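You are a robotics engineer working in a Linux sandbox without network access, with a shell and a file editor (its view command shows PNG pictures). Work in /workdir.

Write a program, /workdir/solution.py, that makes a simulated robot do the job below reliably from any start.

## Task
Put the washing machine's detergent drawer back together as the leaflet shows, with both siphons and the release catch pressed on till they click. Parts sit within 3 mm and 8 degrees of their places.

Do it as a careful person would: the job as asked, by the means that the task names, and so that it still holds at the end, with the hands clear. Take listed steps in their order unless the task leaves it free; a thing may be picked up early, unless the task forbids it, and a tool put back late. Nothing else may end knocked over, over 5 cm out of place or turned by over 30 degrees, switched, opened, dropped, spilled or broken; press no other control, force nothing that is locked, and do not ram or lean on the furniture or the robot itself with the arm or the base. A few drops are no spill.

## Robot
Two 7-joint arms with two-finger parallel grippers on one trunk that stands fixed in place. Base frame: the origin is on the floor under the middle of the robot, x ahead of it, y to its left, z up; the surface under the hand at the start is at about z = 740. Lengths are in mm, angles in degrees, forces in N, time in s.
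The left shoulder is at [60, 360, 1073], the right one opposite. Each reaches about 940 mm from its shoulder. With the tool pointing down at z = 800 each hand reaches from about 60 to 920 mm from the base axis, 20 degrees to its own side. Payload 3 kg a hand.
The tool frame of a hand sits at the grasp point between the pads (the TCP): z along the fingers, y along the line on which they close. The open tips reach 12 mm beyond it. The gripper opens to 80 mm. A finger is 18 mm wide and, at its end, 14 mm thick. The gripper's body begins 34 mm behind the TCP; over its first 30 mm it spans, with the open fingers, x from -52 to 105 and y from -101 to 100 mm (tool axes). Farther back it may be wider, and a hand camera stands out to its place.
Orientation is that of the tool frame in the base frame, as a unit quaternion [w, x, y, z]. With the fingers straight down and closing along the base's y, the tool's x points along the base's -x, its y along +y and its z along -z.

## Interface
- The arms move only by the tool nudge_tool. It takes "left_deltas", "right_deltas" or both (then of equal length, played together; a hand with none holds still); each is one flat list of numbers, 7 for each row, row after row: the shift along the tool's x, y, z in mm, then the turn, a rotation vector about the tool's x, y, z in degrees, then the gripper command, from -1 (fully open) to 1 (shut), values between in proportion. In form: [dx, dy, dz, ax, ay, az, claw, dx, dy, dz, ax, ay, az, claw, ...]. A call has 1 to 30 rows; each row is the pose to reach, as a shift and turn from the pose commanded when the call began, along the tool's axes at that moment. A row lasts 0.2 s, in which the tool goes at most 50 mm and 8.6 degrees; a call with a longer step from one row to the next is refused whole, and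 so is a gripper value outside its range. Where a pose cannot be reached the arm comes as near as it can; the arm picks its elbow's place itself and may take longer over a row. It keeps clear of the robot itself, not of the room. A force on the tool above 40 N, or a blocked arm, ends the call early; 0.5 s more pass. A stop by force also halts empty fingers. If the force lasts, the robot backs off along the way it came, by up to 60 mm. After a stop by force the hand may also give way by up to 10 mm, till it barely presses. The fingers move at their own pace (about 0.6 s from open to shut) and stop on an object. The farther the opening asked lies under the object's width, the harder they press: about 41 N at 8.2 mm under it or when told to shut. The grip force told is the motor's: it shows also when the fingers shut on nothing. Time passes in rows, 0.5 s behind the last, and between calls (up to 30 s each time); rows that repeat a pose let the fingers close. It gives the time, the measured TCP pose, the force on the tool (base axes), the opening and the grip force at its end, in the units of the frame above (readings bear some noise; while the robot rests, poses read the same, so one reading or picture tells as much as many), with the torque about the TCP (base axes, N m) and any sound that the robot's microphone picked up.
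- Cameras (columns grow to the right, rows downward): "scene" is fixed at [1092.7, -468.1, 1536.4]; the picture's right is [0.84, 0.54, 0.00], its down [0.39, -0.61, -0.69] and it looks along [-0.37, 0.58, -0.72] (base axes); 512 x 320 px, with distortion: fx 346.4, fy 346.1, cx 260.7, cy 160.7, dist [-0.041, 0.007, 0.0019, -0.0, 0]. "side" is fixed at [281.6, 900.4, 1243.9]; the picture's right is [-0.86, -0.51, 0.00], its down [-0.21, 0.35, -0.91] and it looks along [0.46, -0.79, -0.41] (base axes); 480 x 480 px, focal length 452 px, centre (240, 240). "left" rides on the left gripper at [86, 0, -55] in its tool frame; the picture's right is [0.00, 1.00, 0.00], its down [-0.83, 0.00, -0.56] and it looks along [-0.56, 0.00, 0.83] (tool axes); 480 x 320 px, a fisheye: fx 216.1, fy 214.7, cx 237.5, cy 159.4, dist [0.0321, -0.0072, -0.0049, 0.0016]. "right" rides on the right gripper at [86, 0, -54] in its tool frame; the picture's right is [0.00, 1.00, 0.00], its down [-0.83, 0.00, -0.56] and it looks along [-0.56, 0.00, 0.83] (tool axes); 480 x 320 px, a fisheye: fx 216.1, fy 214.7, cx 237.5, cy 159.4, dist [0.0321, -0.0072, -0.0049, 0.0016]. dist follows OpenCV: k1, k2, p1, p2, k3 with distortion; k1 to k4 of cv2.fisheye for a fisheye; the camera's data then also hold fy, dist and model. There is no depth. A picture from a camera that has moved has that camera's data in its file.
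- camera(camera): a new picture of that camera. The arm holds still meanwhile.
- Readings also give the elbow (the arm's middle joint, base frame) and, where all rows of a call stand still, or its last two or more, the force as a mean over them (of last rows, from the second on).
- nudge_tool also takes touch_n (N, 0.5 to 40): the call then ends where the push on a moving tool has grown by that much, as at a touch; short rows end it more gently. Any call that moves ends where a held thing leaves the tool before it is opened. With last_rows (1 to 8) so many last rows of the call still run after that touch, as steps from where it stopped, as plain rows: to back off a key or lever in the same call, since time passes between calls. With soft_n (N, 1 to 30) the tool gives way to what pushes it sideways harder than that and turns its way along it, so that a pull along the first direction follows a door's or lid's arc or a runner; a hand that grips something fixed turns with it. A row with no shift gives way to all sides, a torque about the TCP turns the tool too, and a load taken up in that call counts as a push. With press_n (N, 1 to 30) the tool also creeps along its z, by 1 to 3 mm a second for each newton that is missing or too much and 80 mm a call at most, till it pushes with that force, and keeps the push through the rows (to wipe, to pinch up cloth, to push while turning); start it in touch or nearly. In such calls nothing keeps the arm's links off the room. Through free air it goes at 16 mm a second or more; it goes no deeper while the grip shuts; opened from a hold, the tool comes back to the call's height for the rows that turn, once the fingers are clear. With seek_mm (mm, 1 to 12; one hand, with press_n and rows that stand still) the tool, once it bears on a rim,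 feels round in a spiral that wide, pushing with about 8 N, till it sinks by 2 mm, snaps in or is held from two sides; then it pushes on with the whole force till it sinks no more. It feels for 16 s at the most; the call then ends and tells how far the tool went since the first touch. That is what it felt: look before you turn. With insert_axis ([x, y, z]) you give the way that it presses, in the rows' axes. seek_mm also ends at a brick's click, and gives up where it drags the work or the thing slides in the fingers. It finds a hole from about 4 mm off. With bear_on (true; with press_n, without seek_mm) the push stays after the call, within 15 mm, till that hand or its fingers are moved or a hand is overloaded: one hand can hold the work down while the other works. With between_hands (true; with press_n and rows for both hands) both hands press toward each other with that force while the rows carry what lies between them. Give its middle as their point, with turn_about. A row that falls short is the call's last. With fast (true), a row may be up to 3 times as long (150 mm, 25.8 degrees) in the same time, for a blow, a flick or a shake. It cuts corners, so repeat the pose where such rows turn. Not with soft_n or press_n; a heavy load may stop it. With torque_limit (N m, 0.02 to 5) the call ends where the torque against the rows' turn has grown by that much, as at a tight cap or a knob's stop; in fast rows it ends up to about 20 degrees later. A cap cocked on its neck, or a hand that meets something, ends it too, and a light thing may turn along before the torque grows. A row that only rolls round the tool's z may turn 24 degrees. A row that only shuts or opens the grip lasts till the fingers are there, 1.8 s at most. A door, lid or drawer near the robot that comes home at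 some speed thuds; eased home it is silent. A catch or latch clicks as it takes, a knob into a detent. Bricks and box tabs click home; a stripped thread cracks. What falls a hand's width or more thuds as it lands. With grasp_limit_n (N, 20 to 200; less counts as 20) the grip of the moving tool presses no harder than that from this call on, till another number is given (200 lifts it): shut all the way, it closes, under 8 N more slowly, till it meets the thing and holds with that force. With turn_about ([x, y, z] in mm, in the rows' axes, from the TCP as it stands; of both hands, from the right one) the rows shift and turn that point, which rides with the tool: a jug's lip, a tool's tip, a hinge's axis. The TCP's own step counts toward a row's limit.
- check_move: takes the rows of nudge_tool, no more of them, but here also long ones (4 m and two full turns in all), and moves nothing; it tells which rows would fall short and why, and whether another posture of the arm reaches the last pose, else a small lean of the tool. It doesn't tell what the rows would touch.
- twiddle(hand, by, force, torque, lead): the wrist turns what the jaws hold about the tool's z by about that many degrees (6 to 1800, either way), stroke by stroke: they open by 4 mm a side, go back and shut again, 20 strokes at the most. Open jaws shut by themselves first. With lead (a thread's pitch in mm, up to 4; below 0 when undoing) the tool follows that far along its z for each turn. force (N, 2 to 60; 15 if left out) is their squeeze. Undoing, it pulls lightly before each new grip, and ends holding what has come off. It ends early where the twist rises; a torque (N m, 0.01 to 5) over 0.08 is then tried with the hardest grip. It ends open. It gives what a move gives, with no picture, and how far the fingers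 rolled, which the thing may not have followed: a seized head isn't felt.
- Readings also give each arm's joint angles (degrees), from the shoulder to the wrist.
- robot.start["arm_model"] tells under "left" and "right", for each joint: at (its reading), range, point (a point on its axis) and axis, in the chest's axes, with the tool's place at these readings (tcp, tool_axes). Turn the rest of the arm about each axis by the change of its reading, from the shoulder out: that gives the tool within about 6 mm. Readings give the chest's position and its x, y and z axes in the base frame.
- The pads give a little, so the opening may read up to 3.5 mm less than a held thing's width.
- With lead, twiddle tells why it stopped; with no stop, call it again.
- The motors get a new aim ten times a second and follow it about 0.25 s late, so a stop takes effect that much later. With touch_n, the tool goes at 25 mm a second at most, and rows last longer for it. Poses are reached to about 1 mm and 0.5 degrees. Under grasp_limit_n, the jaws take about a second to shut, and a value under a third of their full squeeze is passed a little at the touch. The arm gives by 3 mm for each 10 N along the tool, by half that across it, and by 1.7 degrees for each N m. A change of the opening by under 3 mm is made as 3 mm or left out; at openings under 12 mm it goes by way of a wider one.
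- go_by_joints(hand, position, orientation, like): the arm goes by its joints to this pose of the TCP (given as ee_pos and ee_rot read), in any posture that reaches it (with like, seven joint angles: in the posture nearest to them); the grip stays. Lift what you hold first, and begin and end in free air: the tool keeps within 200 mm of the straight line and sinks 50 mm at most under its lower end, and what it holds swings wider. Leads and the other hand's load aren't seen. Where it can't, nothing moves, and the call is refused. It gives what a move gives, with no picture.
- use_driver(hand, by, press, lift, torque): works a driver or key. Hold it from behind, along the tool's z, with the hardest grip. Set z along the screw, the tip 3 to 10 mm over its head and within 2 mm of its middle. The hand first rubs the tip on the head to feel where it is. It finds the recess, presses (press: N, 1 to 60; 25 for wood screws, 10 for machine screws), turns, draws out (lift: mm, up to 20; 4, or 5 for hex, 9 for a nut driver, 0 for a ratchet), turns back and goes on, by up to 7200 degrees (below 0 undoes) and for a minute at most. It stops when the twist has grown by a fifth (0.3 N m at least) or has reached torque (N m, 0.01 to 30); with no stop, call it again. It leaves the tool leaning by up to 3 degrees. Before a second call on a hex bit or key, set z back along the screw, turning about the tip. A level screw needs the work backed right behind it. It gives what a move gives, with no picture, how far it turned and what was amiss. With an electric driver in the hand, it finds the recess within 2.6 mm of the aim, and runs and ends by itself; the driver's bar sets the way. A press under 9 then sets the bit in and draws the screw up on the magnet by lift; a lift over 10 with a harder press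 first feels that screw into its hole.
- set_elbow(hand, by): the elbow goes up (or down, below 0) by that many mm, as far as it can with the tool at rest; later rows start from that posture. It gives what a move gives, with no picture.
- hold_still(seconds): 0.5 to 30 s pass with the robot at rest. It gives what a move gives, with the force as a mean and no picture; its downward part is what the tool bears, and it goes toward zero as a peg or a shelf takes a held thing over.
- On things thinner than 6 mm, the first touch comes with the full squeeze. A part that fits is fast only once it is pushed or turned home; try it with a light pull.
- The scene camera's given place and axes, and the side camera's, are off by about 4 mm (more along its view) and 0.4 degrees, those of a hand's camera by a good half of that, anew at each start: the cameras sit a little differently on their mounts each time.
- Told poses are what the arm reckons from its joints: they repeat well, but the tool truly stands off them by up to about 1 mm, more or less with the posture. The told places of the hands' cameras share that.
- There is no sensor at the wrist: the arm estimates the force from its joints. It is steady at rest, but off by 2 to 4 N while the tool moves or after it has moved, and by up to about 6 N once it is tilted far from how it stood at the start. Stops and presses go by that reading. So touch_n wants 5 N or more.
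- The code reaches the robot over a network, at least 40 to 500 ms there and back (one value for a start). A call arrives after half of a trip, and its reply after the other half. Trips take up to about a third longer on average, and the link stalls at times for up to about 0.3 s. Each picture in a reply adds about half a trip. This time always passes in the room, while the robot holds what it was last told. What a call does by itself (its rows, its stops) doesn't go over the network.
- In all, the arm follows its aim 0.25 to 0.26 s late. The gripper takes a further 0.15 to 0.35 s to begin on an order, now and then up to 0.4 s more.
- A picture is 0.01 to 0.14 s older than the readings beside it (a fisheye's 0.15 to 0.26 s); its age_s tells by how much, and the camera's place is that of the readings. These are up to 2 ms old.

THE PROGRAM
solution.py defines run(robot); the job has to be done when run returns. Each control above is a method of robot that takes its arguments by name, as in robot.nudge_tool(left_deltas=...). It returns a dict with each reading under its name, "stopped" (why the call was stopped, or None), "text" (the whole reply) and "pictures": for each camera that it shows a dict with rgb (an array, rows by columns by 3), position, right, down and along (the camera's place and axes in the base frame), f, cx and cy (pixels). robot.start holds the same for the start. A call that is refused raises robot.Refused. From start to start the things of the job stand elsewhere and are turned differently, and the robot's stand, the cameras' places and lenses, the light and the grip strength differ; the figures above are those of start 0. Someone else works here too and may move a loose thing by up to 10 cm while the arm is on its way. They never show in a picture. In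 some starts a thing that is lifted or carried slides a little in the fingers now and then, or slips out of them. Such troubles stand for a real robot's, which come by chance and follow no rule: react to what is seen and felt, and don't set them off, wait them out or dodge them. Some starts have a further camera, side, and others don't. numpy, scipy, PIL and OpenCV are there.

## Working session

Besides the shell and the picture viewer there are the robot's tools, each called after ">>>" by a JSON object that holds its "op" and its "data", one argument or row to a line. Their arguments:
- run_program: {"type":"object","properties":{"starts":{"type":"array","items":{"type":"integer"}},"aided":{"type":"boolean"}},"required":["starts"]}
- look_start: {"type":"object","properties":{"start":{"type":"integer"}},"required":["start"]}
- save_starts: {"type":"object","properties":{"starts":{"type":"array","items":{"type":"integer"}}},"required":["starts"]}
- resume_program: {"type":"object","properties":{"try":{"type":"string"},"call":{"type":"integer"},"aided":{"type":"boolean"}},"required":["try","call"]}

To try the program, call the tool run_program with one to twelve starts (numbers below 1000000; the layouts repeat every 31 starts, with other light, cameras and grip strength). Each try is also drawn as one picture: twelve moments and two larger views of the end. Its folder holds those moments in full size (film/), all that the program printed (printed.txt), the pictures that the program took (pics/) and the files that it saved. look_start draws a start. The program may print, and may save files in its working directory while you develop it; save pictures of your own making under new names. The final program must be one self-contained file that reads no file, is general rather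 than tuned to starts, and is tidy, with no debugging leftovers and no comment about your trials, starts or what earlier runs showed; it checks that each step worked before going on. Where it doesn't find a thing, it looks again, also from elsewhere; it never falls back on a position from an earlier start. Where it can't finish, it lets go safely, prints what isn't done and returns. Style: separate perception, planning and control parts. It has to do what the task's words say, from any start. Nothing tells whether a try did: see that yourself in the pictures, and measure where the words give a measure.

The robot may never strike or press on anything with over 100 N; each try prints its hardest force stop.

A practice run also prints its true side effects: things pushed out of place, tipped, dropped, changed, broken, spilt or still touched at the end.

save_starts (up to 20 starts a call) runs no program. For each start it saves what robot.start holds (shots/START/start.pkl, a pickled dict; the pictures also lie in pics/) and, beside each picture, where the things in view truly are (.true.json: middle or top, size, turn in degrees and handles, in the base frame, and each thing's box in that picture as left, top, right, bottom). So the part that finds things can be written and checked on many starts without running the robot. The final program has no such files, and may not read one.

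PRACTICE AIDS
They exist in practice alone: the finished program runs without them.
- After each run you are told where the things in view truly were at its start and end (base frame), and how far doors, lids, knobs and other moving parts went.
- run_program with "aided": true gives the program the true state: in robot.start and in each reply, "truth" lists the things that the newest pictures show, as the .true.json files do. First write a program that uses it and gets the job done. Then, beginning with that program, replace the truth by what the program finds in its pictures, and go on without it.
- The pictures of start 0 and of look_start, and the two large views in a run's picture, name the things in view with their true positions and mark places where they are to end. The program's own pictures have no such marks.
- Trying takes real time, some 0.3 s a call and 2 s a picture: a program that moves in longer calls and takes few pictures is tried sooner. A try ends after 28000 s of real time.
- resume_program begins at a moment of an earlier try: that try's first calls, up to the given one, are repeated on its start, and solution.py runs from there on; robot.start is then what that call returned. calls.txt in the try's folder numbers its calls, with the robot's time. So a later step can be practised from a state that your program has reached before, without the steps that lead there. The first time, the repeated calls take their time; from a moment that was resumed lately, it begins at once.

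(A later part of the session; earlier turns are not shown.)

```bash
cd /workdir && cat src/20_perception.py src/25_search.py
```

```text
# ======================================================================================
# Perception
# ======================================================================================

class Unknown:
    """A pose that is being estimated: base @ twist(delta) @ tail, where delta has the spread sigma."""

    def __init__(self, base, sigma, tail=np.eye(4), shape=None):
        self.base, self.sigma, self.tail, self.shape = base, np.array(sigma, float), tail, shape
        self.delta = np.zeros(6)
        self.support = self.count = 0
        self.spread = self.sigma

    @property
    def quality(self):
        """The part of the shape's visible edges that the last fit found in the pictures."""
        return self.support / (self.count + 5)

    @property
    def pivot(self):
        return self.base @ twist(self.delta)

    @property
    def pose(self):
        return self.pivot @ self.tail


def told_pose(picture):
    axes = Rotation.from_matrix(np.column_stack([picture[k] for k in ("right", "down", "along")]))
    return frame(axes.as_matrix(), picture["position"])


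class Camera:
    """A hand's camera: its told and its estimated place on the tool, and how the table's colour looks to it."""

    def __init__(self, told):
        self.told = told
        self.mount = Unknown(np.eye(4), (3, 3, 3, 0.3, 0.3, 0.3), told)
        self.table_tints = []

    def calibrate(self, views):
        """Finds the camera's place from the open fingers, which alone stay sharp in the mean of its views."""
        mean = np.mean([view.rgb for view in views], 0).astype(np.uint8)
        blend, starts = View({**views[0].picture, "rgb": mean}, Camera(self.told), []), []
        for offset in itertools.product(range(-4, 5, 2), range(-4, 5, 2), range(-8, 9, 4)):
            starts.append(Unknown(blend.own.base, self.mount.sigma, shape=OPEN_FINGERS))
            starts[-1].delta[:3] = self.told[:3, :3] @ offset
            fit(starts[-1:], [blend], spans=(5, 3, 2, 1.5))
        fingers = max(starts, key=lambda start: start.quality)
        LAST.append((fingers.quality, fingers.delta.round(2)))
        if fingers.quality > 0.45:
            self.mount = Unknown(inverse(twist(fingers.delta)), (0.1, 0.1, 0.1, 0.12, 0.2, 0.2), self.told)


class View:
    """A picture of a hand's fisheye camera."""
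    FIELD = np.radians(61)
    ARM_ERROR = (1, 1, 1, 0.1, 0.1, 0.1)
    # By how many pixels blur and shading may make a thing's whole contour seem wider or narrower.
    HALO = 0.6
    # Log ratios of red to green and of blue to green, less those of the table.
    # Glare and shade make the two blues, and wood, yellow and orange, run into one another.
    TINTS = {"table": {(0, 0)}, "pale": {(-0.21, 0.24)}, "green": {(-0.72, -0.28)}, "purple": {(0.18, 0.72)},
             "sky": {(-0.48, 0.39), (-0.53, 0.56)}, "blue": {(-0.53, 0.56), (-0.85, 0.72)},
             "wood": {(0.06, -0.24), (0.13, -0.5), (-0.08, -0.38)},
             "warm": {(0.13, -0.5), (-0.08, -0.38), (0.38, -0.32), (0.02, -0.9), (0.33, -0.8)}}

    def __init__(self, picture, camera, limbs):
        self.own = Unknown(told_pose(picture) @ inverse(camera.told), self.ARM_ERROR)
        self.picture, self.camera, self.limbs, self.rgb = picture, camera, limbs, picture["rgb"]
        self.focal = np.array([picture["f"], picture["fy"]])
        self.centre = np.array([picture["cx"], picture["cy"]])
        self.lens = np.r_[np.array(picture["dist"])[::-1], 1]
        smooth = cv2.GaussianBlur(self.rgb.astype(np.float32) / 255, (0, 0), 0.6)
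        self.lab = cv2.cvtColor(smooth, cv2.COLOR_RGB2Lab)
        logs = np.log(smooth + 0.03)
        self.tints = logs[..., ::2] - logs[..., 1:2]
        self._shares = None
        self._note_table_tint()

    def _note_table_tint(self):
        points = level_grid((700, 0, TABLE), (250, 450), 20).reshape(-1, 3)
        tints = sample(self.tints, self.project(points[None])[0])[0][self.sees(points)]
        brown = tints[tints[:, 0] - tints[:, 1] > 0.25]
        if len(brown) > 100:
            self.camera.table_tints.append(np.median(brown, 0))

    def share(self, tint):
        """For each pixel, how likely it is to show that tint rather than another."""
        if self._shares is None:
            tints = self.tints - np.median(self.camera.table_tints or [(0.22, -0.3)], 0).astype(np.float32)
            shades = list(set.union(*self.TINTS.values()))
            merits = np.array([-((tints - np.float32(shade)) ** 2).sum(2) / 0.025 for shade in shades])
            weights = np.exp(merits - merits.max(0))
            shares = dict(zip(shades, 255 * weights / weights.sum(0)))
            self._shares = {name: sum(shares[shade] for shade in own).astype(np.uint8) for name, own in self.TINTS.items()}
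        return self._shares[tint]

    @property
    def eye(self):
        return self.pose[:3, 3]

    @property
    def pose(self):
        return self.own.pose @ self.camera.mount.pose

    def project(self, points):
        """The pixels of points, and whether they lie in the picture."""
        local = apply(inverse(self.pose), points)
        radius = np.hypot(local[..., 0], local[..., 1]) + 1e-9
        angle = np.arctan2(radius, local[..., 2])
        pixels = self.centre + self.focal * local[..., :2] * (angle * np.polyval(self.lens, angle ** 2) / radius)[..., None]
        inside = (pixels > 3) & (pixels < np.array(self.rgb.shape[1::-1]) - 4)
        return pixels, (angle < self.FIELD) & inside.all(-1)

    def sees(self, points, others=(), margin=1.5):
        """Which points are in the picture and hidden neither by the robot nor by the other solids."""
        seen = self.project(points)[1]
        seen[seen] = unhidden(points[seen], self.eye, (*self.limbs, *others), margin)
        return seen

    def find_edges(self, points, tangent, across, span):
        """How many pixels across each model edge the picture's edge lies, and how clear it is."""
        scale = np.linalg.norm(points - self.eye, axis=1, keepdims=True) / self.focal[0]
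        pixel, normal, side = self.project(np.stack([points, points + across * scale, points + tangent * scale]))[0]
        steps = np.arange(-span - 1, span + 1.01, 0.5)
        lines = pixel[:, None] + steps[:, None] * (normal - pixel)[:, None]
        profile = sum(sample(self.lab, lines + k * (side - pixel)[:, None]) for k in (-1, 0, 1)) / 3
        slope = np.linalg.norm(profile[:, 2:] - profile[:, :-2], axis=2)
        left, peak, right = slope[:, :-2], slope[:, 1:-1], slope[:, 2:]
        merit = np.sqrt(peak) * np.exp(-(steps[2:-2] / span) ** 2) * ((peak > left) & (peak >= right))
        rows, best = np.arange(len(points)), merit.argmax(1)
        left, peak, right = left[rows, best], peak[rows, best], right[rows, best]
        offset = steps[2:-2][best] + 0.25 * np.clip((right - left) / (2 * peak - left - right + 1e-6), -1, 1)
        faint = (profile[..., 0].mean(1) / 14).clip(1.3, 3)
        return offset, (merit.max(1) > 0) * peak ** 2 / (peak ** 2 + faint ** 2), scale


def sample(image, pixels):
    return cv2.remap(image, pixels.astype(np.float32), None, cv2.INTER_LINEAR, borderMode=cv2.BORDER_REPLICATE)


def level_grid(centre, half, cell):
    """A level grid of points around centre; x grows with the column and y with the row."""
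    columns, rows = (np.arange(-n, n + 1) * cell for n in np.round(np.broadcast_to(half, 2) / cell).astype(int))
    return np.stack([*np.meshgrid(columns, rows), np.zeros((len(rows), len(columns)))], -1) + centre


def edge_terms(body, view, others, span):
    """The offsets of a body's visible edges in a view, their clarity, and their derivatives by both poses."""
    pose = body.pose
    points, tangent, across, contour, index = body.shape.outline(apply(inverse(pose), view.eye))
    points, tangent, across = apply(pose, points), tangent @ pose[:3, :3].T, across @ pose[:3, :3].T
    seen = view.sees(points, others)
    if not seen.any():
        return None
    points, tangent, across = points[seen], tangent[seen], across[seen]
    offset, clarity, scale = view.find_edges(points, tangent, across, span)
    clarity *= np.where(contour[seen] | (body.shape.edges[index[seen], 12] == 0), 1, 0.15)

    def derivative(about):
        moment = np.radians(np.cross(points - about[:3, 3], across))
        return np.c_[across @ about[:3, :3], moment @ about[:3, :3]] / scale
    return offset, clarity, derivative(body.pivot), -derivative(view.own.pivot), index[seen], contour[seen]


def fit(bodies, views, others=(), spans=(5, 4, 3, 2, 1.5, 1.5), cameras=()):
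    """Moves the bodies, and the given unknowns of the views' cameras, till the models' edges meet the pictures'."""
    unknowns = [*bodies, *cameras]
    slot = {id(u): slice(6 * k, 6 * k + 6) for k, u in enumerate(unknowns)}
    prior = np.concatenate([u.sigma for u in unknowns]) ** -2
    for span in spans:
        matrix, pull = np.diag(prior), -prior * np.concatenate([u.delta for u in unknowns])
        for body in bodies:
            body.support = body.count = 0
            around = [*others, *((b.shape, b.pose) for b in bodies if b is not body)]
            for view in views:
                terms = edge_terms(body, view, around, span)
                if terms is None:
                    continue
                offset, clarity, by_body, by_camera, _, contour = terms
                jacobian = np.zeros((len(offset), len(prior)))
                for unknown, block in ((body, by_body), (view.own, by_camera), (view.camera.mount, by_camera)):
                    if id(unknown) in slot:
                        jacobian[:, slot[id(unknown)]] = block
                rest = offset
                for _ in range(2):
                    weights = clarity / (1 + (rest / (0.5 * span)) ** 2) ** 2
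                    halo = weights * contour / (weights @ contour + View.HALO ** -2)
                    rest = offset - contour * (halo @ offset).clip(-View.HALO, View.HALO)
                weighted = jacobian.T * weights
                weighted -= np.outer(weighted @ contour, halo)
                matrix += weighted @ jacobian
                pull += weighted @ offset
                body.support += clarity @ np.exp(-rest ** 2)
                body.count += len(offset)
        covariance = np.linalg.inv(matrix)
        step = covariance @ pull
        for unknown in unknowns:
            unknown.delta = unknown.delta + step[slot[id(unknown)]]
            unknown.spread = np.sqrt(np.diag(covariance)[slot[id(unknown)]])


class Patch:
    """A level piece of the room as one view shows it: how far each cell speaks for a tint or against it.

    others are (shape, pose, tint) of known things. Cells on those of a like tint or of none say nothing,
    and cells on the rest say nothing against it. Bluish things look pale where they blur into the table."""
    NEUTRAL = 0.4

    def __init__(self, view, tint, centre, half, cell, others):
        self.eye, self.centre, self.cell = view.eye, np.asarray(centre, float), cell
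        grid = level_grid(centre, half, cell)
        self.size = grid.shape[:2]
        coarse = cv2.resize(grid, None, fx=1 / 3, fy=1 / 3, interpolation=cv2.INTER_AREA)
        distance, height = np.linalg.norm(self.eye - coarse, axis=2), self.eye[2] - self.centre[2]
        seen = view.sees(coarse.reshape(-1, 3), margin=4).reshape(distance.shape) & (height > 0.27 * distance)
        weight = seen * (height / 250 * (250 / distance) ** 3).clip(0, 1.5)
        self.weight = cv2.resize(weight.astype(np.float32), self.size[::-1])
        self.value = sample(view.share(tint), view.project(grid)[0]) / np.float32(255) - self.NEUTRAL
        for shape, pose, other in others:
            if np.linalg.norm(apply(pose, shape.middle) - centre) < shape.radius + np.max(half) * 1.5 + 100:
                covered = cv2.dilate(self.silhouette(shape, pose, self.size), np.ones((3, 3), np.uint8)) > 0
                alike = other is None or not View.TINTS[tint].isdisjoint(View.TINTS[other])
                alike |= tint == "pale" and other in ("sky", "blue", "purple")
                self.weight[covered & ((self.value < 0) | alike)] = 0

    def silhouette(self, shape, pose, size):
        mask = np.zeros(size, np.uint8)
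        for hull in shape.hulls:
            rays = apply(pose, hull) - self.eye
            points = self.eye + rays * (self.centre[2] - self.eye[2]) / np.minimum(rays[:, 2:], -5)
            cells = (points - self.centre)[:, :2] / self.cell + (np.array(size[::-1]) - 1) / 2
            cv2.fillConvexPoly(mask, cv2.convexHull(np.round(cells.clip(-3000, 3000) * 8).astype(np.int32)), 1, shift=3)
        return mask


@dataclass
class Guess:
    """A pose of a thing, with the evidence of its tint, how much more of that tint its silhouette shows than the
    margin around it, the part of its edges that the pictures show, and the part that has its tint on the inside."""
    pose: np.ndarray
    evidence: float
    contrast: float = 0.0
    edges: float = 0.0
    skin: float = 0.0

    @property
    def merit(self):
        return self.evidence * (self.edges * self.skin + 0.02) ** 2

    @property
    def sound(self):
        return self.contrast > 0.25 and self.edges > 0.31 and self.skin > 0.2


def patches_around(thing, poses, reach, views, others, grain=1.0):
    """What the views show within reach of a thing, with the cells' size and how many of them the thing may cover."""
    shape, corners = thing.shape, np.vstack([apply(pose, thing.shape.corners) for pose in poses])
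    cell = grain * max(1.2, shape.radius / 35)
    half = int((shape.radius + np.ptp(corners[:, 2])) / cell)
    patches = [Patch(view, thing.tint, apply(poses[0], shape.middle), (half + np.ceil(reach / cell)) * cell, cell, others)
               for view in views if view.project(corners)[1].any()]
    return patches, cell, 2 * half + 1


def slide(thing, poses, reach, views, others, rises=(0,), grain=1.0):
    """For each of some poses with nearly the same middle, the best guess within reach of it and at one of the rises over it."""
    patches, cell, size = patches_around(thing, poses, reach, views, others, grain)
    parallaxes = [[np.round((patch.eye - patch.centre)[1::-1] / (patch.eye[2] - patch.centre[2] - rise) * rise / cell).astype(int)
                   for patch in patches] for rise in rises]
    guesses = []
    for pose in poses:
        masks = [patch.silhouette(thing.shape, pose, (size, size)).astype(np.float32) for patch in patches]
        maps = [cv2.matchTemplate(patch.value * patch.weight, mask, cv2.TM_CCORR) for patch, mask in zip(patches, masks)]
        evidence = np.array([sum((np.roll(*pair, (0, 1)) for pair in zip(maps, row)), np.zeros((1, 1))) for row in parallaxes])
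        level, *cells = np.unravel_index(evidence.argmax(), evidence.shape)
        row, column = (np.array(cells) - evidence.shape[1] // 2) * cell
        guesses.append(Guess(shift(column, row, rises[level]) @ pose, evidence.max() * cell ** 2))
    return guesses


def appraise(thing, pose, views, others):
    """How well the views' tints agree with a thing at pose."""
    patches, cell, _ = patches_around(thing, [pose], 8, views, others)
    sums = np.zeros((2, 2))
    for patch in patches:
        outside = cv2.distanceTransform(1 - patch.silhouette(thing.shape, pose, patch.size), cv2.DIST_L2, 3)
        for k, cells in enumerate((outside == 0, (outside > 2) & (outside < 7))):
            sums[k] += patch.weight[cells] @ (patch.value[cells] + Patch.NEUTRAL), patch.weight[cells].sum()
    inner, outer = sums[:, 0] / (sums[:, 1] + 5)
    return Guess(pose, (sums[0, 0] - Patch.NEUTRAL * sums[0, 1]) * cell ** 2, inner - outer)


def poll(tint, low, high, height, views, others, cell):
    """A level grid between the corners low and high, and how far the views agree that each point shows the tint."""
    centre, half = (*np.add(low, high) / 2, height), np.abs(np.subtract(high, low)) / 2 + cell
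    patches = [Patch(view, tint, centre, half, cell, others) for view in views]
    return level_grid(centre, half, cell), sum(p.value * p.weight for p in patches) / (sum(p.weight for p in patches) + 0.1)


def table_top(views):
    """The near right and the far left corner of the table."""
    grid, votes = poll("table", (280, -950), (1100, 950), TABLE, views, [], 10)
    xs, ys = grid[0, :, 0], grid[:, 0, 1]
    off_x = xs[np.percentile(votes[np.abs(ys) < 400], 70, axis=0) < 0.1]
    off_y = ys[np.percentile(votes[:, (xs > 440) & (xs < 900)], 65, axis=1) < 0.1]
    return (np.array([off_x[off_x < 500].max(initial=xs[0]), off_y[off_y < -400].max(initial=ys[0])]),
            np.array([xs[-1], off_y[off_y > 400].min(initial=ys[-1])]))


def blobs(thing, low, high, heights, views, others):
    """A few places between the corners low and high, at those heights, where the views agree best on the thing's tint."""
    cell, places = 6, []
    grids, votes = zip(*(poll(thing.tint, low, high, TABLE + height, views, others, cell) for height in heights))
    grids = np.array(grids)
    votes = np.array([cv2.GaussianBlur(np.maximum(level, -0.1), (0, 0), 0.25 * thing.shape.radius / cell) for level in votes])
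    while len(places) < 3 and votes.max() > 0.02:
        places.append(grids[np.unravel_index(votes.argmax(), votes.shape)])
        votes[np.linalg.norm((grids - places[-1])[..., :2], axis=3) < thing.shape.radius + 15] = -1
    return places


def best_views(views, place, count=3):
    """The views that show the surroundings of a place best."""
    points = place + 25 * circle(8)
    return sorted(views, key=lambda view: np.linalg.norm(view.eye - place) / (view.sees(points).mean() + 0.01))[:count]


def spun(pose, shape, angle, axis=Z):
    """The pose turned about an axis through the shape's middle."""
    middle = apply(pose, shape.middle)
    return shift(middle) @ turn(axis, angle) @ shift(-middle) @ pose


def on_level(shape, pose, play=5.0, tilt=0.2):
    """The unknown pose of a thing that rests about at pose."""
    pivot = shift(apply(pose, shape.middle))
    return Unknown(pivot, (play, play, max(0.8, 2 * tilt), tilt, tilt, play), inverse(pivot) @ pose, shape)


def upright(pose):
    """The nearest pose that stands level on the table."""
    return shift(*pose[:2, 3], TABLE) @ turn(Z, heading(pose[:3, 0]))


def skin(thing, pose, views, others):
    """The part of a thing's visible edges that has its tint on the inside."""
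    shares = []
    for view in views:
        points, _, across, contour, _ = thing.shape.outline(apply(inverse(pose), view.eye))
        points = apply(pose, points - 1.5 * across * contour[:, None])
        shares += list(sample(view.share(thing.tint), view.project(points[None])[0])[0][view.sees(points, others)])
    return np.mean(shares or 0) / 255


def polish(thing, pose, views, others, play=5.0, tilt=0.2):
    """The guess that comes of fitting the thing's edges, beginning at pose."""
    body = on_level(thing.shape, pose, play, tilt)
    fit([body], views, others, spans=(6, 5, 4, 3, 2, 1.5, 1.5))
    guess = appraise(thing, body.pose, views, others)
    guess.edges, guess.skin = body.quality, skin(thing, body.pose, views, others)
    return guess


def bore_side(pose, view, others):
    """Above zero where the view shows a siphon's bore at its bottom, below zero where at its top.

    An end has the bore if it gets lighter outward, on nearly all sides, at the bore's radius rather than at its rim."""
    side = 1 if apply(inverse(pose), view.eye)[2] < 0 else -1
    end = (0, 0, SIPHON.size[2] * (side < 0))
    offset = view.eye - apply(pose, end)
    facing = -side * unit(offset) @ pose[:3, 2]
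    if facing < 0.5 or view.sees(apply(pose, end + 7 * circle(16)), others).mean() < 0.9:
        return 0.0
    centres = level_grid(end, 1.5, 0.75).reshape(-1, 1, 3)
    rings = np.array([sample(view.lab, view.project(apply(pose, centres + r * circle(16)))[0])[..., 0] for r in (3.5, 6, 7.5)])
    inner, outer = np.diff(rings, axis=0) / (rings[1:] + 5)
    step = np.percentile(inner - 0.6 * np.maximum(outer, 0), 30, axis=1).max()
    LAST.append(("bore", side, facing, np.linalg.norm(offset), step))
    return side * np.clip(step / 0.06 - 1, -1, 1) * min(1, facing * 250 / np.linalg.norm(offset)) ** 3


def refine(thing, pose, reach, views, others):
    """The best guess for a thing that lies within reach of pose and is turned by a few degrees at most."""
    guesses = slide(thing, [spun(pose, thing.shape, angle) for angle in range(-9, 10, 3)], reach, views, others)
    return polish(thing, max(guesses, key=lambda guess: guess.evidence).pose, views, others)


def search(thing, place, views, others):
    """The best guess for a thing that rests near place, in any of its ways."""
    shape, guesses = thing.shape, []
    for k, rest in enumerate(thing.rests):
        pose = shift(*place[:2], TABLE + (0 if thing.stands or k else SLOT_FLOOR)) @ rest
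        span = 360 / thing.fold if abs(rest[2, 2]) > 0.999 else 360
        found = slide(thing, [spun(pose, shape, a) for a in np.arange(0, span, 12)], 0.6 * shape.radius + 8, views, others)
        best = int(np.argmax([guess.evidence for guess in found]))
        guesses += [found[best], found[best - len(found) // 2]] if span == 360 else [found[best]]
    most = max(guess.evidence for guess in guesses)
    poses = [guess.pose for guess in guesses if guess.evidence >= most - 0.3 * abs(most)]
    return max((refine(thing, pose, 0.1 * shape.radius + 3, views, others) for pose in poses), key=lambda guess: guess.merit)


def search_askew(thing, place, views, others):
    """Guesses for a thing near place that may lie in any way, on or against other things."""
    shape, downs = thing.shape, sphere(100)
    tilts = [tipping(down) @ shift(-shape.middle) for down in downs[heading(downs.T) % 360 < 360 / thing.fold]]
    poses = [shift(*place[:2], TABLE + 26) @ turn(Z, angle) @ tilt for tilt in tilts for angle in range(0, 360, 15)]
    found = slide(thing, poses, shape.radius + 10, views, others, rises=range(-20, 33, 4), grain=2)
    starts, guesses = [], []
    for guess in sorted(found, key=lambda guess: -guess.evidence):
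        if len(starts) < 14 and not any(apart(guess.pose @ twin, start)[1] < 28 for start in starts for twin in thing.twins):
            starts.append(guess.pose)
    for pose in starts:
        for angle in (9, 5):
            poses = [pose, *(spun(pose, shape, angle, axis) for axis in sphere(16))]
            pose = max(slide(thing, poses, 8, views, others, rises=(0, -2, 2, -4, 4)), key=lambda guess: guess.evidence).pose
        guesses.append(polish(thing, pose, views, others, tilt=3))
    return guesses


def plausibility(thing, pose, solids, usual=True):
    """A factor that is low where a thing would stick in the table or in other solids, or lie unusually without a support."""
    gap = thing.shape.blocks(pose @ np.array(thing.twins)).gaps(as_blocks(solids), 10).min(1).max()
    depth = max(0, -gap, TABLE - apply(pose, thing.shape.corners)[:, 2].min())
    return (1 if usual else 0.77 if gap < 5 else 0.5) / (1 + (depth / 4) ** 2)
```

```bash
cd /workdir && ./sb 019; cat lg; cat src/27_scene.py
```

```text
019_start100: blue siphon slipped out of the fingers;green siphon slipped out of the fingers;sieve slipped out of the fingers
019_start101: 
019_start102: 
019_start103: basket slipped out of the fingers;right hand was stopped: stopped in row 6 (right hand): the force on th
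019_start104: blue siphon slipped out of the fingers
019_start105: blue siphon slipped out of the fingers;cover slipped out of the fingers
019_start106: !! REFUSED go_by_joints it found no way there; nothing moved
019_start107: blue siphon slipped out of the fingers;green siphon lies otherwise than it seemed;release catch is not where it was;front panel slipped out of the fingers
019_start108: blue siphon is not where it was
019_start109: 
019_start98: release catch is not where it was;13 fingers missed the release catch
019_start99: green siphon slipped out of the fingers;basket slipped out of the fingers
#!/bin/bash
# lg RUN [from] [to]: the log without the calls
grep -v "^  \[" /workdir/runs/$1/log.txt | sed 's/  */ /g; s/ [0-9.]*s$//' | cut -c1-${W:-230} | sed -n "${2:-1},${3:-9999}p"
class Scene:
    """What is known about the things on the table; a thing's pose is None while it is lost."""

    def __init__(self):
        self.shell, self.parts, self.block, self.leaflet = catalogue()
        self.things = [self.shell, *sorted([*self.parts, self.block], key=lambda t: (t.tint in ("pale", "wood"), -t.shape.radius))]
        self.seated = {}
        self.low, self.high = np.array([420.0, -750.0]), np.array([1100.0, 750.0])

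    @property
    def due(self):
        """The part whose turn it is."""
        return next((part for part in self.parts if part not in self.seated), None)

    def load(self, thing):
        """The thing and what goes along with it."""
        return [thing, *(self.seated if thing is self.shell else ())]

    @staticmethod
    def rests_on(thing, other):
        """Whether a thing's middle is over or within the other."""
        offset = apply(inverse(other.pose), thing.middle) - other.shape.middle
        return np.all(np.abs(offset[:2]) < other.shape.size[:2] / 2)

    def solids(self, *without):
        """The shape, pose and tint of each known thing."""
        solids = [(t.shape, t.pose, t.tint) for t in self.things if t.pose is not None and t not in without]
        if self.leaflet.pose is not None:
            solids += [(LEAFLET_BOARD, self.leaflet.pose @ LEAFLET_LEAN, None), (LEAFLET_FOOT, self.leaflet.pose, None)]
        return solids

    def backdrop(self, *without):
        """The solids, the coloured discs in the shell and the floor around the table."""
        (x, right), left = self.low + 10, self.high[1] - 10
        floor = Shape([(x - 150, x, right, left, -1, 0), (x - 150, 1200, right - 150, right, -1, 0), (x - 150, 1200, left, left + 150, -1, 0)])
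        others = [*self.solids(*without), (floor, shift(0, 0, TABLE), None)]
        if self.shell.pose is not None and self.shell not in without:
            others += [(DISC, self.shell.pose @ part.seat, part.tint) for part in self.parts if part.shape is SIPHON]
        return others

    def put(self, thing, pose):
        """Notes a thing's pose; the shell takes its seated parts along."""
        thing.pose = pose
        if thing is self.shell:
            for part, seat in self.seated.items():
                part.pose = None if pose is None else pose @ seat

    def chart(self, views):
        """Finds the table's edges, the leaflet and all the things, and how the cameras sit on their mounts."""
        cameras = list(dict.fromkeys(view.camera for view in views))
        for camera in cameras:
            camera.calibrate([view for view in views if view.camera is camera])
        self.low, self.high = table_top(views)
        guesses = [guess for y in (-260, 0, 260) for guess in
                   slide(self.leaflet, [shift(970, y, TABLE) @ turn(Z, a) for a in range(-21, 22, 3)], 130, views, [])]
        face = on_level(LEAFLET_FACE, max(guesses, key=lambda guess: guess.evidence).pose @ LEAFLET_LEAN, play=15)
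        fit([face], views, spans=(14, 12, 10, 8, 6, 4, 3, 2))
        self.leaflet.pose = face.pose @ inverse(LEAFLET_LEAN)
        for things in (self.things[:2], self.things[2:]):
            for thing in things:
                self.locate(thing, views)
            known = [thing for thing in self.things if thing.pose is not None]
            bodies = [on_level(thing.shape, thing.pose) for thing in known]
            fit([face, *bodies], views, spans=(5, 4, 3, 2, 1.5),
                cameras=[*(view.own for view in views), *(camera.mount for camera in cameras)])
            self.leaflet.pose = face.pose @ inverse(LEAFLET_LEAN)
            for thing, body in zip(known, bodies):
                thing.pose = body.pose

    def sightings(self, thing, views, centre=None, reach=170, heights=(8, 22, 36, 50)):
        """Where the views may show a thing, around centre or on the whole table."""
        low, high = self.low + 15, self.high - 15
        if centre is not None:
            low, high = np.maximum(low, centre[:2] - reach), np.minimum(high, centre[:2] + reach)
        return blobs(thing, low, high, heights, views, self.backdrop(thing))

    def hints(self, thing):
        """Poses that the other things suggest, since the plates may stand in the block's slots."""
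        if thing is self.block:
            plates = [part.pose for part in self.parts if part.shape is PLATE and part.pose is not None]
            return [upright(pose) @ shift(slot[0, 3], 0, 0) for pose in plates for slot in SLOTS]
        return [self.block.pose @ slot for slot in SLOTS] if thing.shape is PLATE and self.block.pose is not None else []

    def locate(self, thing, views, centre=None):
        """Looks for a thing that rests on the table in one of its usual ways. Returns whether it was found."""
        others, solids = self.backdrop(thing), self.solids(thing)
        guesses = [polish(thing, pose, best_views(views, pose[:3, 3]), others) for pose in self.hints(thing)]
        for place in self.sightings(thing, views, centre, heights=[min(thing.shape.middle[2], 30)]):
            if not any(guess.sound and guess.edges > 0.5 for guess in guesses):
                guesses.append(search(thing, place, best_views(views, place), others))
        LAST.extend(guesses)
        guesses = [guess for guess in guesses if guess.sound]
        if guesses:
            self.put(thing, max(guesses, key=lambda guess: guess.merit * plausibility(thing, guess.pose, solids)).pose)
            thing.facing = 0.0
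        return bool(guesses)

    def scrutinise(self, part, views, place):
        """Looks for a part that may lie in any way in close views of a place. Returns whether it was found."""
        others, solids = self.backdrop(part), self.solids(part)
        place, *_ = *self.sightings(part, views, place, 40), place
        usual = search(part, place, views, others)
        guesses = [guess for guess in (usual, *search_askew(part, place, views, others)) if guess.sound]
        merits = [guess.merit * plausibility(part, guess.pose, solids, guess is usual) for guess in guesses]
        LAST.extend([usual, *(guesses[k] for k in np.argsort(merits)[::-1][:3])])
        if guesses:
            part.pose, part.facing = guesses[np.argmax(merits)].pose, 0.0
            if part.shape is SIPHON and abs(part.pose[2, 2]) < 0.95:
                part.pose = part.pose @ turn(Z, heading(-part.pose[2]))
            self._orient(part, views, others)
        return bool(guesses)

    def doubts(self, thing, views):
        """Whether the views have a thing's place in sight, and don't show it there."""
        others, points = self.backdrop(thing), apply(thing.pose, thing.shape.corners)
        views = [view for view in best_views(views, thing.middle) if view.sees(points, others, 0).mean() > 0.4]
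        if not views or np.linalg.norm(views[0].eye - thing.middle) > 420:
            return False
        guess = polish(thing, thing.pose, views, others, play=1.5)
        LAST.append(guess)
        return not guess.sound

    @staticmethod
    def _orient(thing, views, others):
        """Weighs which way round a reversible thing is, and reverses its pose if need be."""
        if thing.reversal is not None:
            thing.facing = min(thing.facing + sum(bore_side(thing.pose, view, others) for view in views), 1.5)
            if thing.facing < 0:
                thing.pose, thing.facing = thing.pose @ thing.reversal, -thing.facing

    def track(self, thing, view):
        """Renews a thing's pose from a close view. Returns whether that shows it about where it was."""
        others = self.backdrop(thing)
        guess, moved = polish(thing, thing.pose, [view], others, play=1.5), refine(thing, thing.pose, 20, [view], others)
        LAST.extend([guess, moved])
        if moved.sound and moved.edges > guess.edges + 0.12:
            guess = moved
        if guess.edges < 0.29 or guess.skin < 0.13:
            return False
        self.put(thing, guess.pose)
        self._orient(thing, [view], others)
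        return True

    def gauge(self, hold, tool, views):
        """Measures how a thing sits in the hand from its own camera's view and, given a second view, where the shell is.

        Returns whether they show clearly."""
        thing, with_shell = hold.thing, len(views) > 1
        others = self.solids(thing, *([self.shell] if with_shell else []))
        bodies = [on_level(SHELL, upright(self.shell.pose))] if with_shell else []
        cameras = [view.own for view in views[1:]]
        if with_shell:
            fit(bodies, views, [*others, (thing.shape, tool @ hold.grasp)], spans=(8, 6, 4))
            fit(bodies, views, [*others, (thing.shape, tool @ hold.grasp)], spans=(4, 3, 2), cameras=cameras)
        around = [*others, *((body.shape, body.pose) for body in bodies)]

        def attempt(side, drop, swing, sigma=(4, 0.3, 4, 2, 4.5, 2), spans=(6, 5, 4, 3, 2, 1.5)):
            down = unit(0.01 * Z - tool[2, :3] * (1, 0, 1))
            slid = shift(side * np.cross(Y, down) + drop * down) @ turn(Y, swing)
            body = Unknown(tool, sigma, slid @ hold.grasp, thing.shape)
            fit([body], views, around, spans)
            return body.quality * (0.4 + 0.6 * skin(thing, body.pose, views, around)), body
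        merit, held = attempt(0, 0, 0, (1, 0.3, 1, 0.5, 1.5, 0.5), (3.5, 3, 2, 1.5))
        starts = [(0, 0)] if merit > 0.42 else [(0, 0), (-5, 0), (5, 0), (0, -12), (0, 12)]
        best, slid = max((attempt(side, drop, swing) for side, swing in starts for drop in range(-3, 16, 3)), key=lambda pair: pair[0])
        LAST.append((merit, best, held.count))
        bodies.insert(0, slid if best > merit + 0.02 + 1 / len(views) / np.sqrt(held.count + 5) else held)
        fit(bodies, views, others, spans=(2, 1.5, 1.5, 1.2), cameras=cameras)
        LAST.append([(round(b.quality, 2), b.count, b.delta.round(1), b.spread.round(1)) for b in bodies] + [c.delta.round(1) for c in cameras])
        if min(body.quality for body in bodies) < 0.28 or skin(thing, bodies[0].pose, views, around) < 0.18:
            return False
        thing.pose = bodies[0].pose
        self._orient(thing, views, around)
        hold.grasp = inverse(tool) @ thing.pose
        if with_shell:
            self.put(self.shell, bodies[1].pose)
        return True

    def misfit(self, part, seat, views):
        """How far a released part is from its seat, in mm and degrees; None if the views don't show it near there."""
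        shell, others = on_level(SHELL, upright(self.shell.pose)), self.solids(part, self.shell)
        cameras = [view.own for view in views[1:]]
        fit([shell], views, [*others, (part.shape, self.shell.pose @ seat)], spans=(6, 4, 3, 2), cameras=cameras)
        starts = [on_level(part.shape, raised(shell.pose @ seat, height), 1, 1) for height in np.arange(0, part.entry + 3, 3.5)]
        for start in starts:
            fit([start], views, [*others, (SHELL, shell.pose)], spans=(3, 2, 1.5))
        body = max(starts, key=lambda start: start.quality + 0.06 * (start is starts[0]))
        fit([body, shell], views, others, spans=(2, 1.5, 1.5), cameras=cameras)
        LAST.append([round(b.quality, 2) for b in starts])
        LAST.append([(round(b.quality, 2), b.count, b.delta.round(1), b.spread.round(1)) for b in (body, shell)])
        if min(body.quality, shell.quality) < 0.25:
            return None
        self.put(self.shell, shell.pose)
        part.pose = body.pose
        return apart(shell.pose @ seat @ shift(part.shape.middle), body.pose @ shift(part.shape.middle))


LAST=[]
```

```bash
cd /workdir && cat src/60_job.py
```

```text
def alike(thing, pose, distance, angle):
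    """Whether a thing is within that distance and angle of a pose."""
    return np.all(np.less(apart(pose @ shift(thing.shape.middle), thing.pose @ shift(thing.shape.middle)), (distance, angle)))


class Job:
    """Finds the things, brings the shell within reach of both hands and fits the parts one after the other."""
    HOVER = 45.0
    ATTEMPTS = 14
    SURVEY = ((700, 380, 65), (730, 230, 0), (690, 80, -65), (480, 100, 0))

    def __init__(self, robot):
        self.rig, self.scene = Rig(robot), Scene()
        self.planner = Planner(self.rig, self.scene)
        self.hold, self.last_seen, self.trouble = None, {}, None

    # Moving

    def move(self, hand, legs, speed, **options):
        """Follows legs of poses through what should be free air."""
        self.heed(hand, self.rig.follow(hand, legs, speed, **options))

    def heed(self, hand, stop):
        self.check_hold()
        if stop and "out of reach" not in stop:
            self.planner.shunned[hand].append(self.rig.tool(hand))
            raise Setback(f"the {hand} hand was stopped: {stop}")

    def holds(self, hand):
        return self.hold is not None and self.hold.hand == hand

    def reach(self, hand, goal, opening=WIDEST):
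        """Takes the first clear route to the goal that the robot accepts; empty fingers go to the opening on the way.

        Returns whether there was such a route."""
        rig, hold = self.rig, self.hold if self.holds(hand) else None
        opening, speed = (opening, 220) if hold is None else (0, 80 if hold.thing is self.scene.shell else 160)
        if max(apart(rig.tool(hand), goal)) < 2 and opening == rig.asked[hand]:
            return True
        for path, joints in self.planner.routes(hand, goal, opening, hold):
            if max(apart(rig.tool(hand), path[0])) > 2:
                self.move(hand, [path[:1]], speed)
            if opening != rig.asked[hand]:
                rig.grip(hand, opening)
            if joints is None:
                self.move(hand, [path[1:], [goal]], speed)
                return True
            stop = rig.swing(hand, path[-1], joints)
            if stop != "refused":
                self.heed(hand, stop)
                self.move(hand, [[goal]], speed)
                return True
        return False

    def travel(self, hand, goal, opening=WIDEST):
        """Goes to the goal; if there is no way, it tries again with the other hand out of the way."""
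        if self.reach(hand, goal, opening):
            return
        if not self.holds(opposite(hand)):
            self.reach(opposite(hand), Planner.PARKING[opposite(hand)])
        if not self.holds(hand) and self.rig.tool(hand)[2, 3] < TABLE + 200:
            self.move(hand, [[self.planner.retreat(hand, self.HOVER)]], 80)
        if not self.reach(hand, goal, opening):
            self.planner.shunned[hand].append(goal)
            raise Setback(f"there is no clear way for the {hand} hand")

    def park(self, hand):
        self.travel(hand, Planner.PARKING[hand])

    def check_hold(self):
        """Notes where the held thing is now, or that the fingers have lost it."""
        if self.hold:
            hold = self.hold
            self.scene.put(hold.thing, self.rig.tool(hold.hand) @ hold.grasp)
            if self.rig.opening(hold.hand) < hold.width / 2:
                self.hold = None
                self.lose(hold.thing)
                raise Setback(f"the {hold.thing.name} slipped out of the fingers")

    def release(self):
        hold, self.hold = self.hold, None
        self.rig.grip(hold.hand, hold.width + 2 * PLAY - 2)
        self.move(hold.hand, [[self.planner.retreat(hold.hand, self.HOVER)]], 80)

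    # Looking

    def survey(self):
        """Pictures of the whole table from the hands that are free."""
        views, free = [], [hand for hand in HANDS if not self.holds(hand)]
        for hand in reversed(free):
            self.park(hand)
        for hand in free:
            side = 1 if hand == "left" else -1
            views.append(self.rig.look(hand))
            for x, y, yaw in self.SURVEY:
                self.travel(hand, shift(x, side * y, 1010) @ turn(Z, -side * yaw) @ DOWN)
                views.append(self.rig.look(hand))
            self.park(hand)
        return views

    def peek(self, hand, points, distances, elevations, solids, dislike):
        """Takes the hand's camera to the best viewpoint for the points; dislike adds a cost for each eye."""
        remote = (distances[0] + 50, distances[-1] + 50, distances[-1] + 150), (30, 45, 60, 75), (0, -35, 35)
        for options in ((distances, elevations, (0,)), remote):
            tools, eyes, costs = self.planner.viewpoints(hand, points, *options, solids)
            if any(self.reach(hand, tools[k]) for k in lowest(costs + dislike(eyes), 8)):
                return
        raise Setback(f"the {hand} camera finds no viewpoint")

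    def look_around(self, place, radius, distances, elevations, count):
        """Pictures of a place from different sides."""
        hand, views = self.free_hand(place), []
        for _ in range(count):
            self.peek(hand, place + radius * circle(6), distances, elevations, self.scene.solids(),
                      lambda eyes: sum(7 * (unit(eyes - place) @ unit(view.eye - place)).clip(0) ** 6 for view in views))
            views.append(self.rig.look(hand))
        return views

    def free_hand(self, place):
        if self.hold:
            return opposite(self.hold.hand)
        hand = min(HANDS, key=lambda hand: np.linalg.norm(place - self.rig.arms[hand].shoulder))
        self.park(opposite(hand))
        return hand

    def lose(self, thing):
        self.last_seen[thing] = thing.middle
        self.scene.put(thing, None)

    def find(self, thing):
        """Looks for a lost thing: from two sides where it was last, then all over the table."""
        last = self.last_seen.pop(thing, None)
        if last is not None:
            place = np.r_[last[:2], TABLE + 20]
            if self.recognise(thing, self.look_around(place, 60, (280, 340), (56, 70), 2), place):
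                return
        if not self.recognise(thing, self.survey()):
            raise Setback(f"the {thing.name} is not to be seen")

    def recognise(self, thing, views, centre=None):
        """Finds a thing in the views, or by a closer look at what they show. Returns whether it was found."""
        scene = self.scene
        for other in scene.things:
            loose = other not in (*scene.seated, self.hold and self.hold.thing) and other.pose is not None
            if loose and scene.doubts(other, views) and not scene.locate(other, views, other.middle):
                self.lose(other)
        if thing not in scene.parts and scene.locate(thing, views, centre):
            return True
        distances = thing.shape.radius + np.array([145, 185, 235])
        places = [*scene.sightings(thing, views, centre), *(apply(pose, thing.shape.middle) for pose in scene.hints(thing))]
        examine = scene.scrutinise if thing in scene.parts else scene.locate
        return any(examine(thing, self.look_around(place, 12, distances, (42, 56, 70), 3), place)
                   for place in places[:3 if centre is not None else None])

    def confirm(self, thing, view):
        """Makes sure that a thing lies as believed, give or take a little."""
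        before = thing.pose
        if not self.scene.track(thing, view):
            self.lose(thing)
            raise Setback(f"the {thing.name} is not where it was")
        if not alike(thing, before, 8, 12):
            raise Setback(f"the {thing.name} lies otherwise than it seemed")

    def inspect(self, part):
        """Looks closely at a part till it is clear which way round it lies."""
        hand, eyes_before = self.free_hand(part.middle), []
        while part.facing < 0.7 and len(eyes_before) < 3:
            axis = part.pose[:3, 2]
            self.peek(hand, part.middle + part.shape.radius * circle(4) / 2, (170, 210, 270), (30, 42, 56, 70), self.scene.solids(part),
                      lambda eyes: -5 * np.abs(unit(eyes - part.middle) @ axis)
                      + sum(4 * np.exp(-np.linalg.norm(eyes - eye, axis=1) / 100) for eye in eyes_before))
            view = self.rig.look(hand)
            eyes_before.append(view.eye)
            if not self.scene.track(part, view):
                self.lose(part)
                raise Setback(f"the {part.name} is not where it was")

    # Handling

    def pick(self, thing):
        rig = self.rig
        choice = self.planner.choose_grasp(thing)
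        if choice is None:
            blocker = self.planner.blocker(thing)
            if blocker is None:
                self.lose(thing)
                raise Setback(f"no hand can take the {thing.name}")
            return self.pick(blocker)
        hold, thing.pose, skew = choice
        hand, tool = hold.hand, inverse(hold.grasp) @ skew
        self.park(opposite(hand))
        self.travel(hand, raised(thing.pose @ tool, self.HOVER), self.planner.opening(hold, thing.pose @ tool, skew))
        for last_time in (False, True):
            self.confirm(thing, rig.look(hand))
            self.move(hand, [[raised(thing.pose @ tool, self.HOVER - 10)]], 60)
            self.move(hand, [[thing.pose @ tool]], 25, touch_n=12)
            before = thing.pose
            if last_time or (self.scene.track(thing, rig.look(hand)) and alike(thing, before, 4, 8)):
                break
            self.move(hand, [[raised(rig.aims[hand], self.HOVER)]], 60)
            if not alike(thing, before, 30, 30):
                raise Setback(f"the {thing.name} lies otherwise than it seemed")
        rig.settle(hand, thing.pose @ tool, np.zeros(3), 0.7)
        if not self.take(hold, skew):
            self.lose(thing)
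            raise Setback(f"the fingers missed the {thing.name}")

    def take(self, hold, skew=np.eye(4)):
        """Shuts the fingers on a thing. Returns whether they hold it as planned; if not, they open again."""
        rig, before = self.rig, self.rig.asked[hold.hand]
        rig.grip(hold.hand, 0)
        if not max(hold.width - 3.8, hold.width / 2) < rig.opening(hold.hand) < hold.width + 2.5:
            rig.grip(hold.hand, before)
            return False
        between_pads = inverse(hold.grasp)[:3, 3]
        hold.grasp = frame(skew[:3, :3]) @ inverse(rig.tool(hold.hand)) @ hold.thing.pose
        hold.grasp[1, 3] -= apply(hold.grasp, between_pads)[1]
        self.hold = hold
        return True

    def hand_over(self, pose, taker):
        rig, giver, part = self.rig, self.hold, taker.thing
        tool, back = inverse(taker.grasp), shift(0, 0, -70)
        self.park(taker.hand)
        self.travel(giver.hand, pose @ inverse(giver.grasp))
        self.scene.gauge(giver, rig.tool(giver.hand), [rig.look(giver.hand)])
        if not alike(part, pose, 12, 12):
            raise Setback(f"the {part.name} has slid in the fingers")
        self.travel(taker.hand, part.pose @ tool @ back, taker.width + 2 * PLAY)
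        self.move(taker.hand, [[part.pose @ tool @ shift(0, 0, -25)]], 60)
        try:
            self.move(taker.hand, [[part.pose @ tool]], 25, touch_n=12)
            rig.settle(taker.hand, part.pose @ tool, np.zeros(3), 0.7)
            if self.take(taker):
                rig.grip(giver.hand, giver.width + 2 * PLAY - 2)
        finally:
            idle = giver.hand if self.hold is taker else taker.hand
            rig.follow(idle, [[rig.aims[idle] @ back], [rig.aims[idle] @ back @ back]], 60)
        self.check_hold()

    def put_down(self, pose):
        rig, hold = self.rig, self.hold
        hand, thing, height = hold.hand, hold.thing, 5 if hold.thing is self.scene.shell else 18
        self.travel(hand, raised(pose, height) @ inverse(hold.grasp))
        self.scene.gauge(hold, rig.tool(hand), [rig.look(hand)])
        stop = rig.follow(hand, [[raised(pose, 4) @ inverse(hold.grasp)]], 25, touch_n=15) or rig.lift(hand, -6, 10)
        for _ in range(6):
            if stop or self.lag(hand) > 2.5:
                break
            stop = rig.lift(hand, -2.5, 12)
        self.relax(hand)
        self.check_hold()
        self.scene.put(thing, pose)
        self.release()
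        self.confirm(thing, rig.look(hand))

    def lag(self, hand):
        """How far the tool is held up above its aim."""
        return self.rig.tool(hand)[2, 3] - self.rig.aims[hand][2, 3]

    def relax(self, hand):
        if self.lag(hand) > 1:
            self.rig.lift(hand, self.lag(hand) - 0.5, 20)

    def line_up(self, seat, height):
        """Measures the held part and the shell from both hands, then sets the part at a height over its seat."""
        rig, hold, scene = self.rig, self.hold, self.scene
        if not scene.gauge(hold, rig.tool(hold.hand), [rig.look(hold.hand), rig.look(opposite(hold.hand))]):
            self.move(hold.hand, [[raised(rig.tool(hold.hand), 80)]], 80)
            self.lose(scene.shell)
            raise Setback(f"the shell and the {hold.thing.name} don't show clearly")
        goal = scene.shell.pose @ shift(0, 0, height) @ seat @ inverse(hold.grasp)
        if apart(rig.tool(hold.hand), goal)[1] > 20:
            raise Setback(f"the {hold.thing.name} is not in the fingers as it seemed")
        self.move(hold.hand, [[raised(goal, max(0, rig.tool(hold.hand)[2, 3] - goal[2, 3]))], [goal]], 20)
        return goal

    def enter(self, seat):
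        """Gets the held part's lower end into its guides."""
        rig, hold = self.rig, self.hold
        self.line_up(seat, hold.thing.entry + 6)
        for width in (2, 3, 3):
            goal = self.line_up(seat, hold.thing.entry + 2.5)
            rig.settle(hold.hand, goal, hold.grasp[:3, 3])
            free = self.lag(hold.hand)
            rig.lift(hold.hand, -8, 7)
            self.check_hold()
            if self.lag(hold.hand) - free < 2:
                return
            self.relax(hold.hand)
            sunk = rig.seek(hold.hand, width)
            self.check_hold()
            if sunk > 3:
                return
            rig.lift(hold.hand, 7, 20)
        raise Setback(f"the {hold.thing.name} does not enter its guides")

    def push_home(self, seat, clicks):
        """Slides the entered part down, and presses till it stops, or till more clicks than so many have been heard."""
        rig, hold = self.rig, self.hold
        hand, idle = hold.hand, rig.force(hold.hand)[2]

        def height():
            return (inverse(self.scene.shell.pose @ seat) @ rig.tool(hand) @ hold.grasp)[2, 3]
        stop = rig.lift(hand, -height() - 1, 18)
        while not stop and rig.clicks == clicks and self.lag(hand) < (15 if hold.thing.clicks else 3 if height() < 1.5 else 9):
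            stop = rig.lift(hand, -2.5, 12) or rig.force(hand)[2] - min(idle, 0) > 31
        self.relax(hand)
        self.check_hold()
        LAST.append(height())
        return rig.clicks > clicks if hold.thing.clicks else height() < 2.5

    def insert(self, pose):
        rig, hold, scene = self.rig, self.hold, self.scene
        part, hand, seat = hold.thing, hold.hand, inverse(scene.shell.pose) @ pose
        hold.tries += 1
        self.park(opposite(hand))
        self.travel(hand, raised(pose, part.entry + 18) @ inverse(hold.grasp))
        points = apply(part.pose, part.shape.edges[:: len(part.shape.edges) // 40, :3])
        own = unit((rig.tool(hand) @ rig.cameras[hand].told)[:3, 3] - part.middle)
        self.peek(opposite(hand), points - 15 * Z, (190, 230, 280, 340), (28, 40, 52), scene.solids(part),
                  lambda eyes: 5 * (unit((eyes - part.middle)[:, :2]) @ unit(own[:2])) ** 2)
        clicks = rig.clicks
        try:
            self.enter(seat)
        except Setback:
            if self.hold:
                rig.lift(hand, 20, 20)
            raise
        felt = self.push_home(seat, clicks)
        self.release()
        misfit = scene.misfit(part, seat, [rig.look(hand), rig.look(opposite(hand))])
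        if misfit is None and felt and not part.clicks:
            misfit = scene.misfit(part, seat, self.look_around(part.middle, 25, (200, 260), (42, 56, 70), 2))
        seen = misfit and misfit[0] < (4 if felt else 2) and misfit[1] < 6
        if felt if part.clicks else seen:
            scene.seated[part] = seat
            scene.put(scene.shell, scene.shell.pose)
        elif misfit is None:
            self.lose(part)
        self.park(opposite(hand))

    # The job

    def advance(self, thing):
        """Takes the next step with a thing: finds it, picks it up, or takes it to its next place."""
        for _ in self.scene.things:
            lost = [other for other in (self.scene.shell, *self.last_seen, thing) if other.pose is None]
            if not lost:
                break
            self.find(lost[0])
        if not self.hold:
            if thing.reversal is not None and thing.facing < 0.7:
                self.inspect(thing)
            self.pick(thing)
        way = self.planner.choose_way(self.hold, aside=self.hold.tries >= 2)
        if way.taker:
            self.hand_over(way.pose, way.taker)
        elif way.home:
            self.insert(way.pose)
        else:
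            self.put_down(way.pose)

    def shell_is_placed(self):
        return self.scene.shell.pose is not None and not self.hold and not self.planner.worth_moving_shell()

    def withdraw(self):
        """Sets down what is still held and takes both hands away."""
        if self.hold:
            self.put_down(self.planner.choose_way(self.hold, aside=True).pose)
        for hand in HANDS:
            self.park(hand)

    def clear(self):
        return not self.hold and all(apart(self.rig.tool(hand), Planner.PARKING[hand])[0] < 10 for hand in HANDS)

    def persist(self, step, done, attempts=ATTEMPTS):
        """Repeats a step till it has done its work. Returns whether it has."""
        for _ in range(attempts):
            if done():
                break
            try:
                step()
            except Exception as trouble:
                self.trouble = trouble
        return done()

    def run(self):
        scene = self.scene
        if self.persist(lambda: scene.chart(self.survey()), lambda: scene.leaflet.pose is not None, 3):
            self.last_seen = {thing: None for thing in scene.things if thing.pose is None}
            self.persist(lambda: self.advance(scene.shell), self.shell_is_placed, 8)
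            for part in scene.parts:
                if not self.persist(lambda: self.advance(part), lambda: part in scene.seated):
                    break
        missing = ", ".join(part.name for part in scene.parts if part not in scene.seated)
        print(f"Not fitted: {missing}. The last setback: {self.trouble}." if missing else "The drawer is put together.")
        if not self.persist(self.withdraw, self.clear, 4):
            print(f"The hands could not be taken away: {self.trouble}.")


def run(robot):
    Job(robot).run()
```

```bash
cd /workdir && grep -n "release catch" runs/019_start98/log.txt | head -5; W=200 ./lg 019_start98 | grep -n "catch" | head -20
```

```text
43:-- sightings (release catch (v0 v1 v2 v3 v4 v5 v6 v7 v8 v9) None) -> ([ 819. -182.  751.] [ 819. -272.  751.] [1101. -212.  751.])  None 0.1s
44:-- locate (release catch (v0 v1 v2 v3 v4 v5 v6 v7 v8 v9)) -> True (<639 c0.85 e0.57 s0.84>) [813.6 -180.7 739.8 y132.3 t0.0] 1.1s
59: release catch
370:== advance (release catch)
371:== pick (release catch)
9:-- sightings (release catch (v0 v1 v2 v3 v4 v5 v6 v7 v8 v9) None) -> ([ 819. -182. 751.] [ 819. -272. 751.] [1101. -212. 751.]) None
10:-- locate (release catch (v0 v1 v2 v3 v4 v5 v6 v7 v8 v9)) -> True (<639 c0.85 e0.57 s0.84>) [813.6 -180.7 739.8 y132.3 t0.0]
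25: release catch
123:== advance (release catch)
124:== pick (release catch)
125:-- choose_grasp (release catch) -> (Hold(right release catch w26) [813.6 -180.8 739.7 y131.8 t0.0] [0.0 0.0 0.0 y0.0 t0.0])
126:-- track (release catch v56) -> False (<-861 c0.00 e0.06 s0.00> <-666 c-0.07 e0.04 s0.14>) [813.6 -180.8 739.7 y131.8 t0.0]
127:!! SETBACK the release catch is not where it was
128:== advance (release catch)
129:== find (release catch)
136:-- sightings (release catch (v57 v58)) -> ([ 891.56 -204.81 748. ] [ 849.56 -216.81 790. ]) None
137:-- sightings (release catch (v59 v60 v61) 40) -> ([ 891.56 -204.81 748. ] [ 939.56 -192.81 790. ] [ 843.56 -222.81 790. ]) None
138:-- scrutinise (release catch (v59 v60 v61)) -> True (<2937 c0.88 e0.59 s0.96> <2937 c0.88 e0.59 s0.96> <2556 c0.81 e0.34 s0.91> <2709 c0.85 e0.32 s0.89>) [889.6 -200.9 739.5 y138.2 t0.1]
139:== pick (release catch)
140:-- choose_grasp (release catch) -> (Hold(right release catch w38) [889.6 -200.9 739.5 y-41.8 t0.1] [0.0 0.0 0.0 y22.5 t8.2])
141:-- track (release catch v62) -> True (<1001 c0.85 e0.56 s0.98> <999 c0.85 e0.56 s0.98>) [890.4 -200.4 739.4 y-42.2 t0.1]
142:-- track (release catch v63) -> True (<1225 c0.80 e0.52 s1.00> <1231 c0.81 e0.51 s1.00>) [889.8 -201.1 739.1 y-42.6 t0.1]
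143:!! SETBACK the fingers missed the release catch
144:== advance (release catch)
145:== find (release catch)
```

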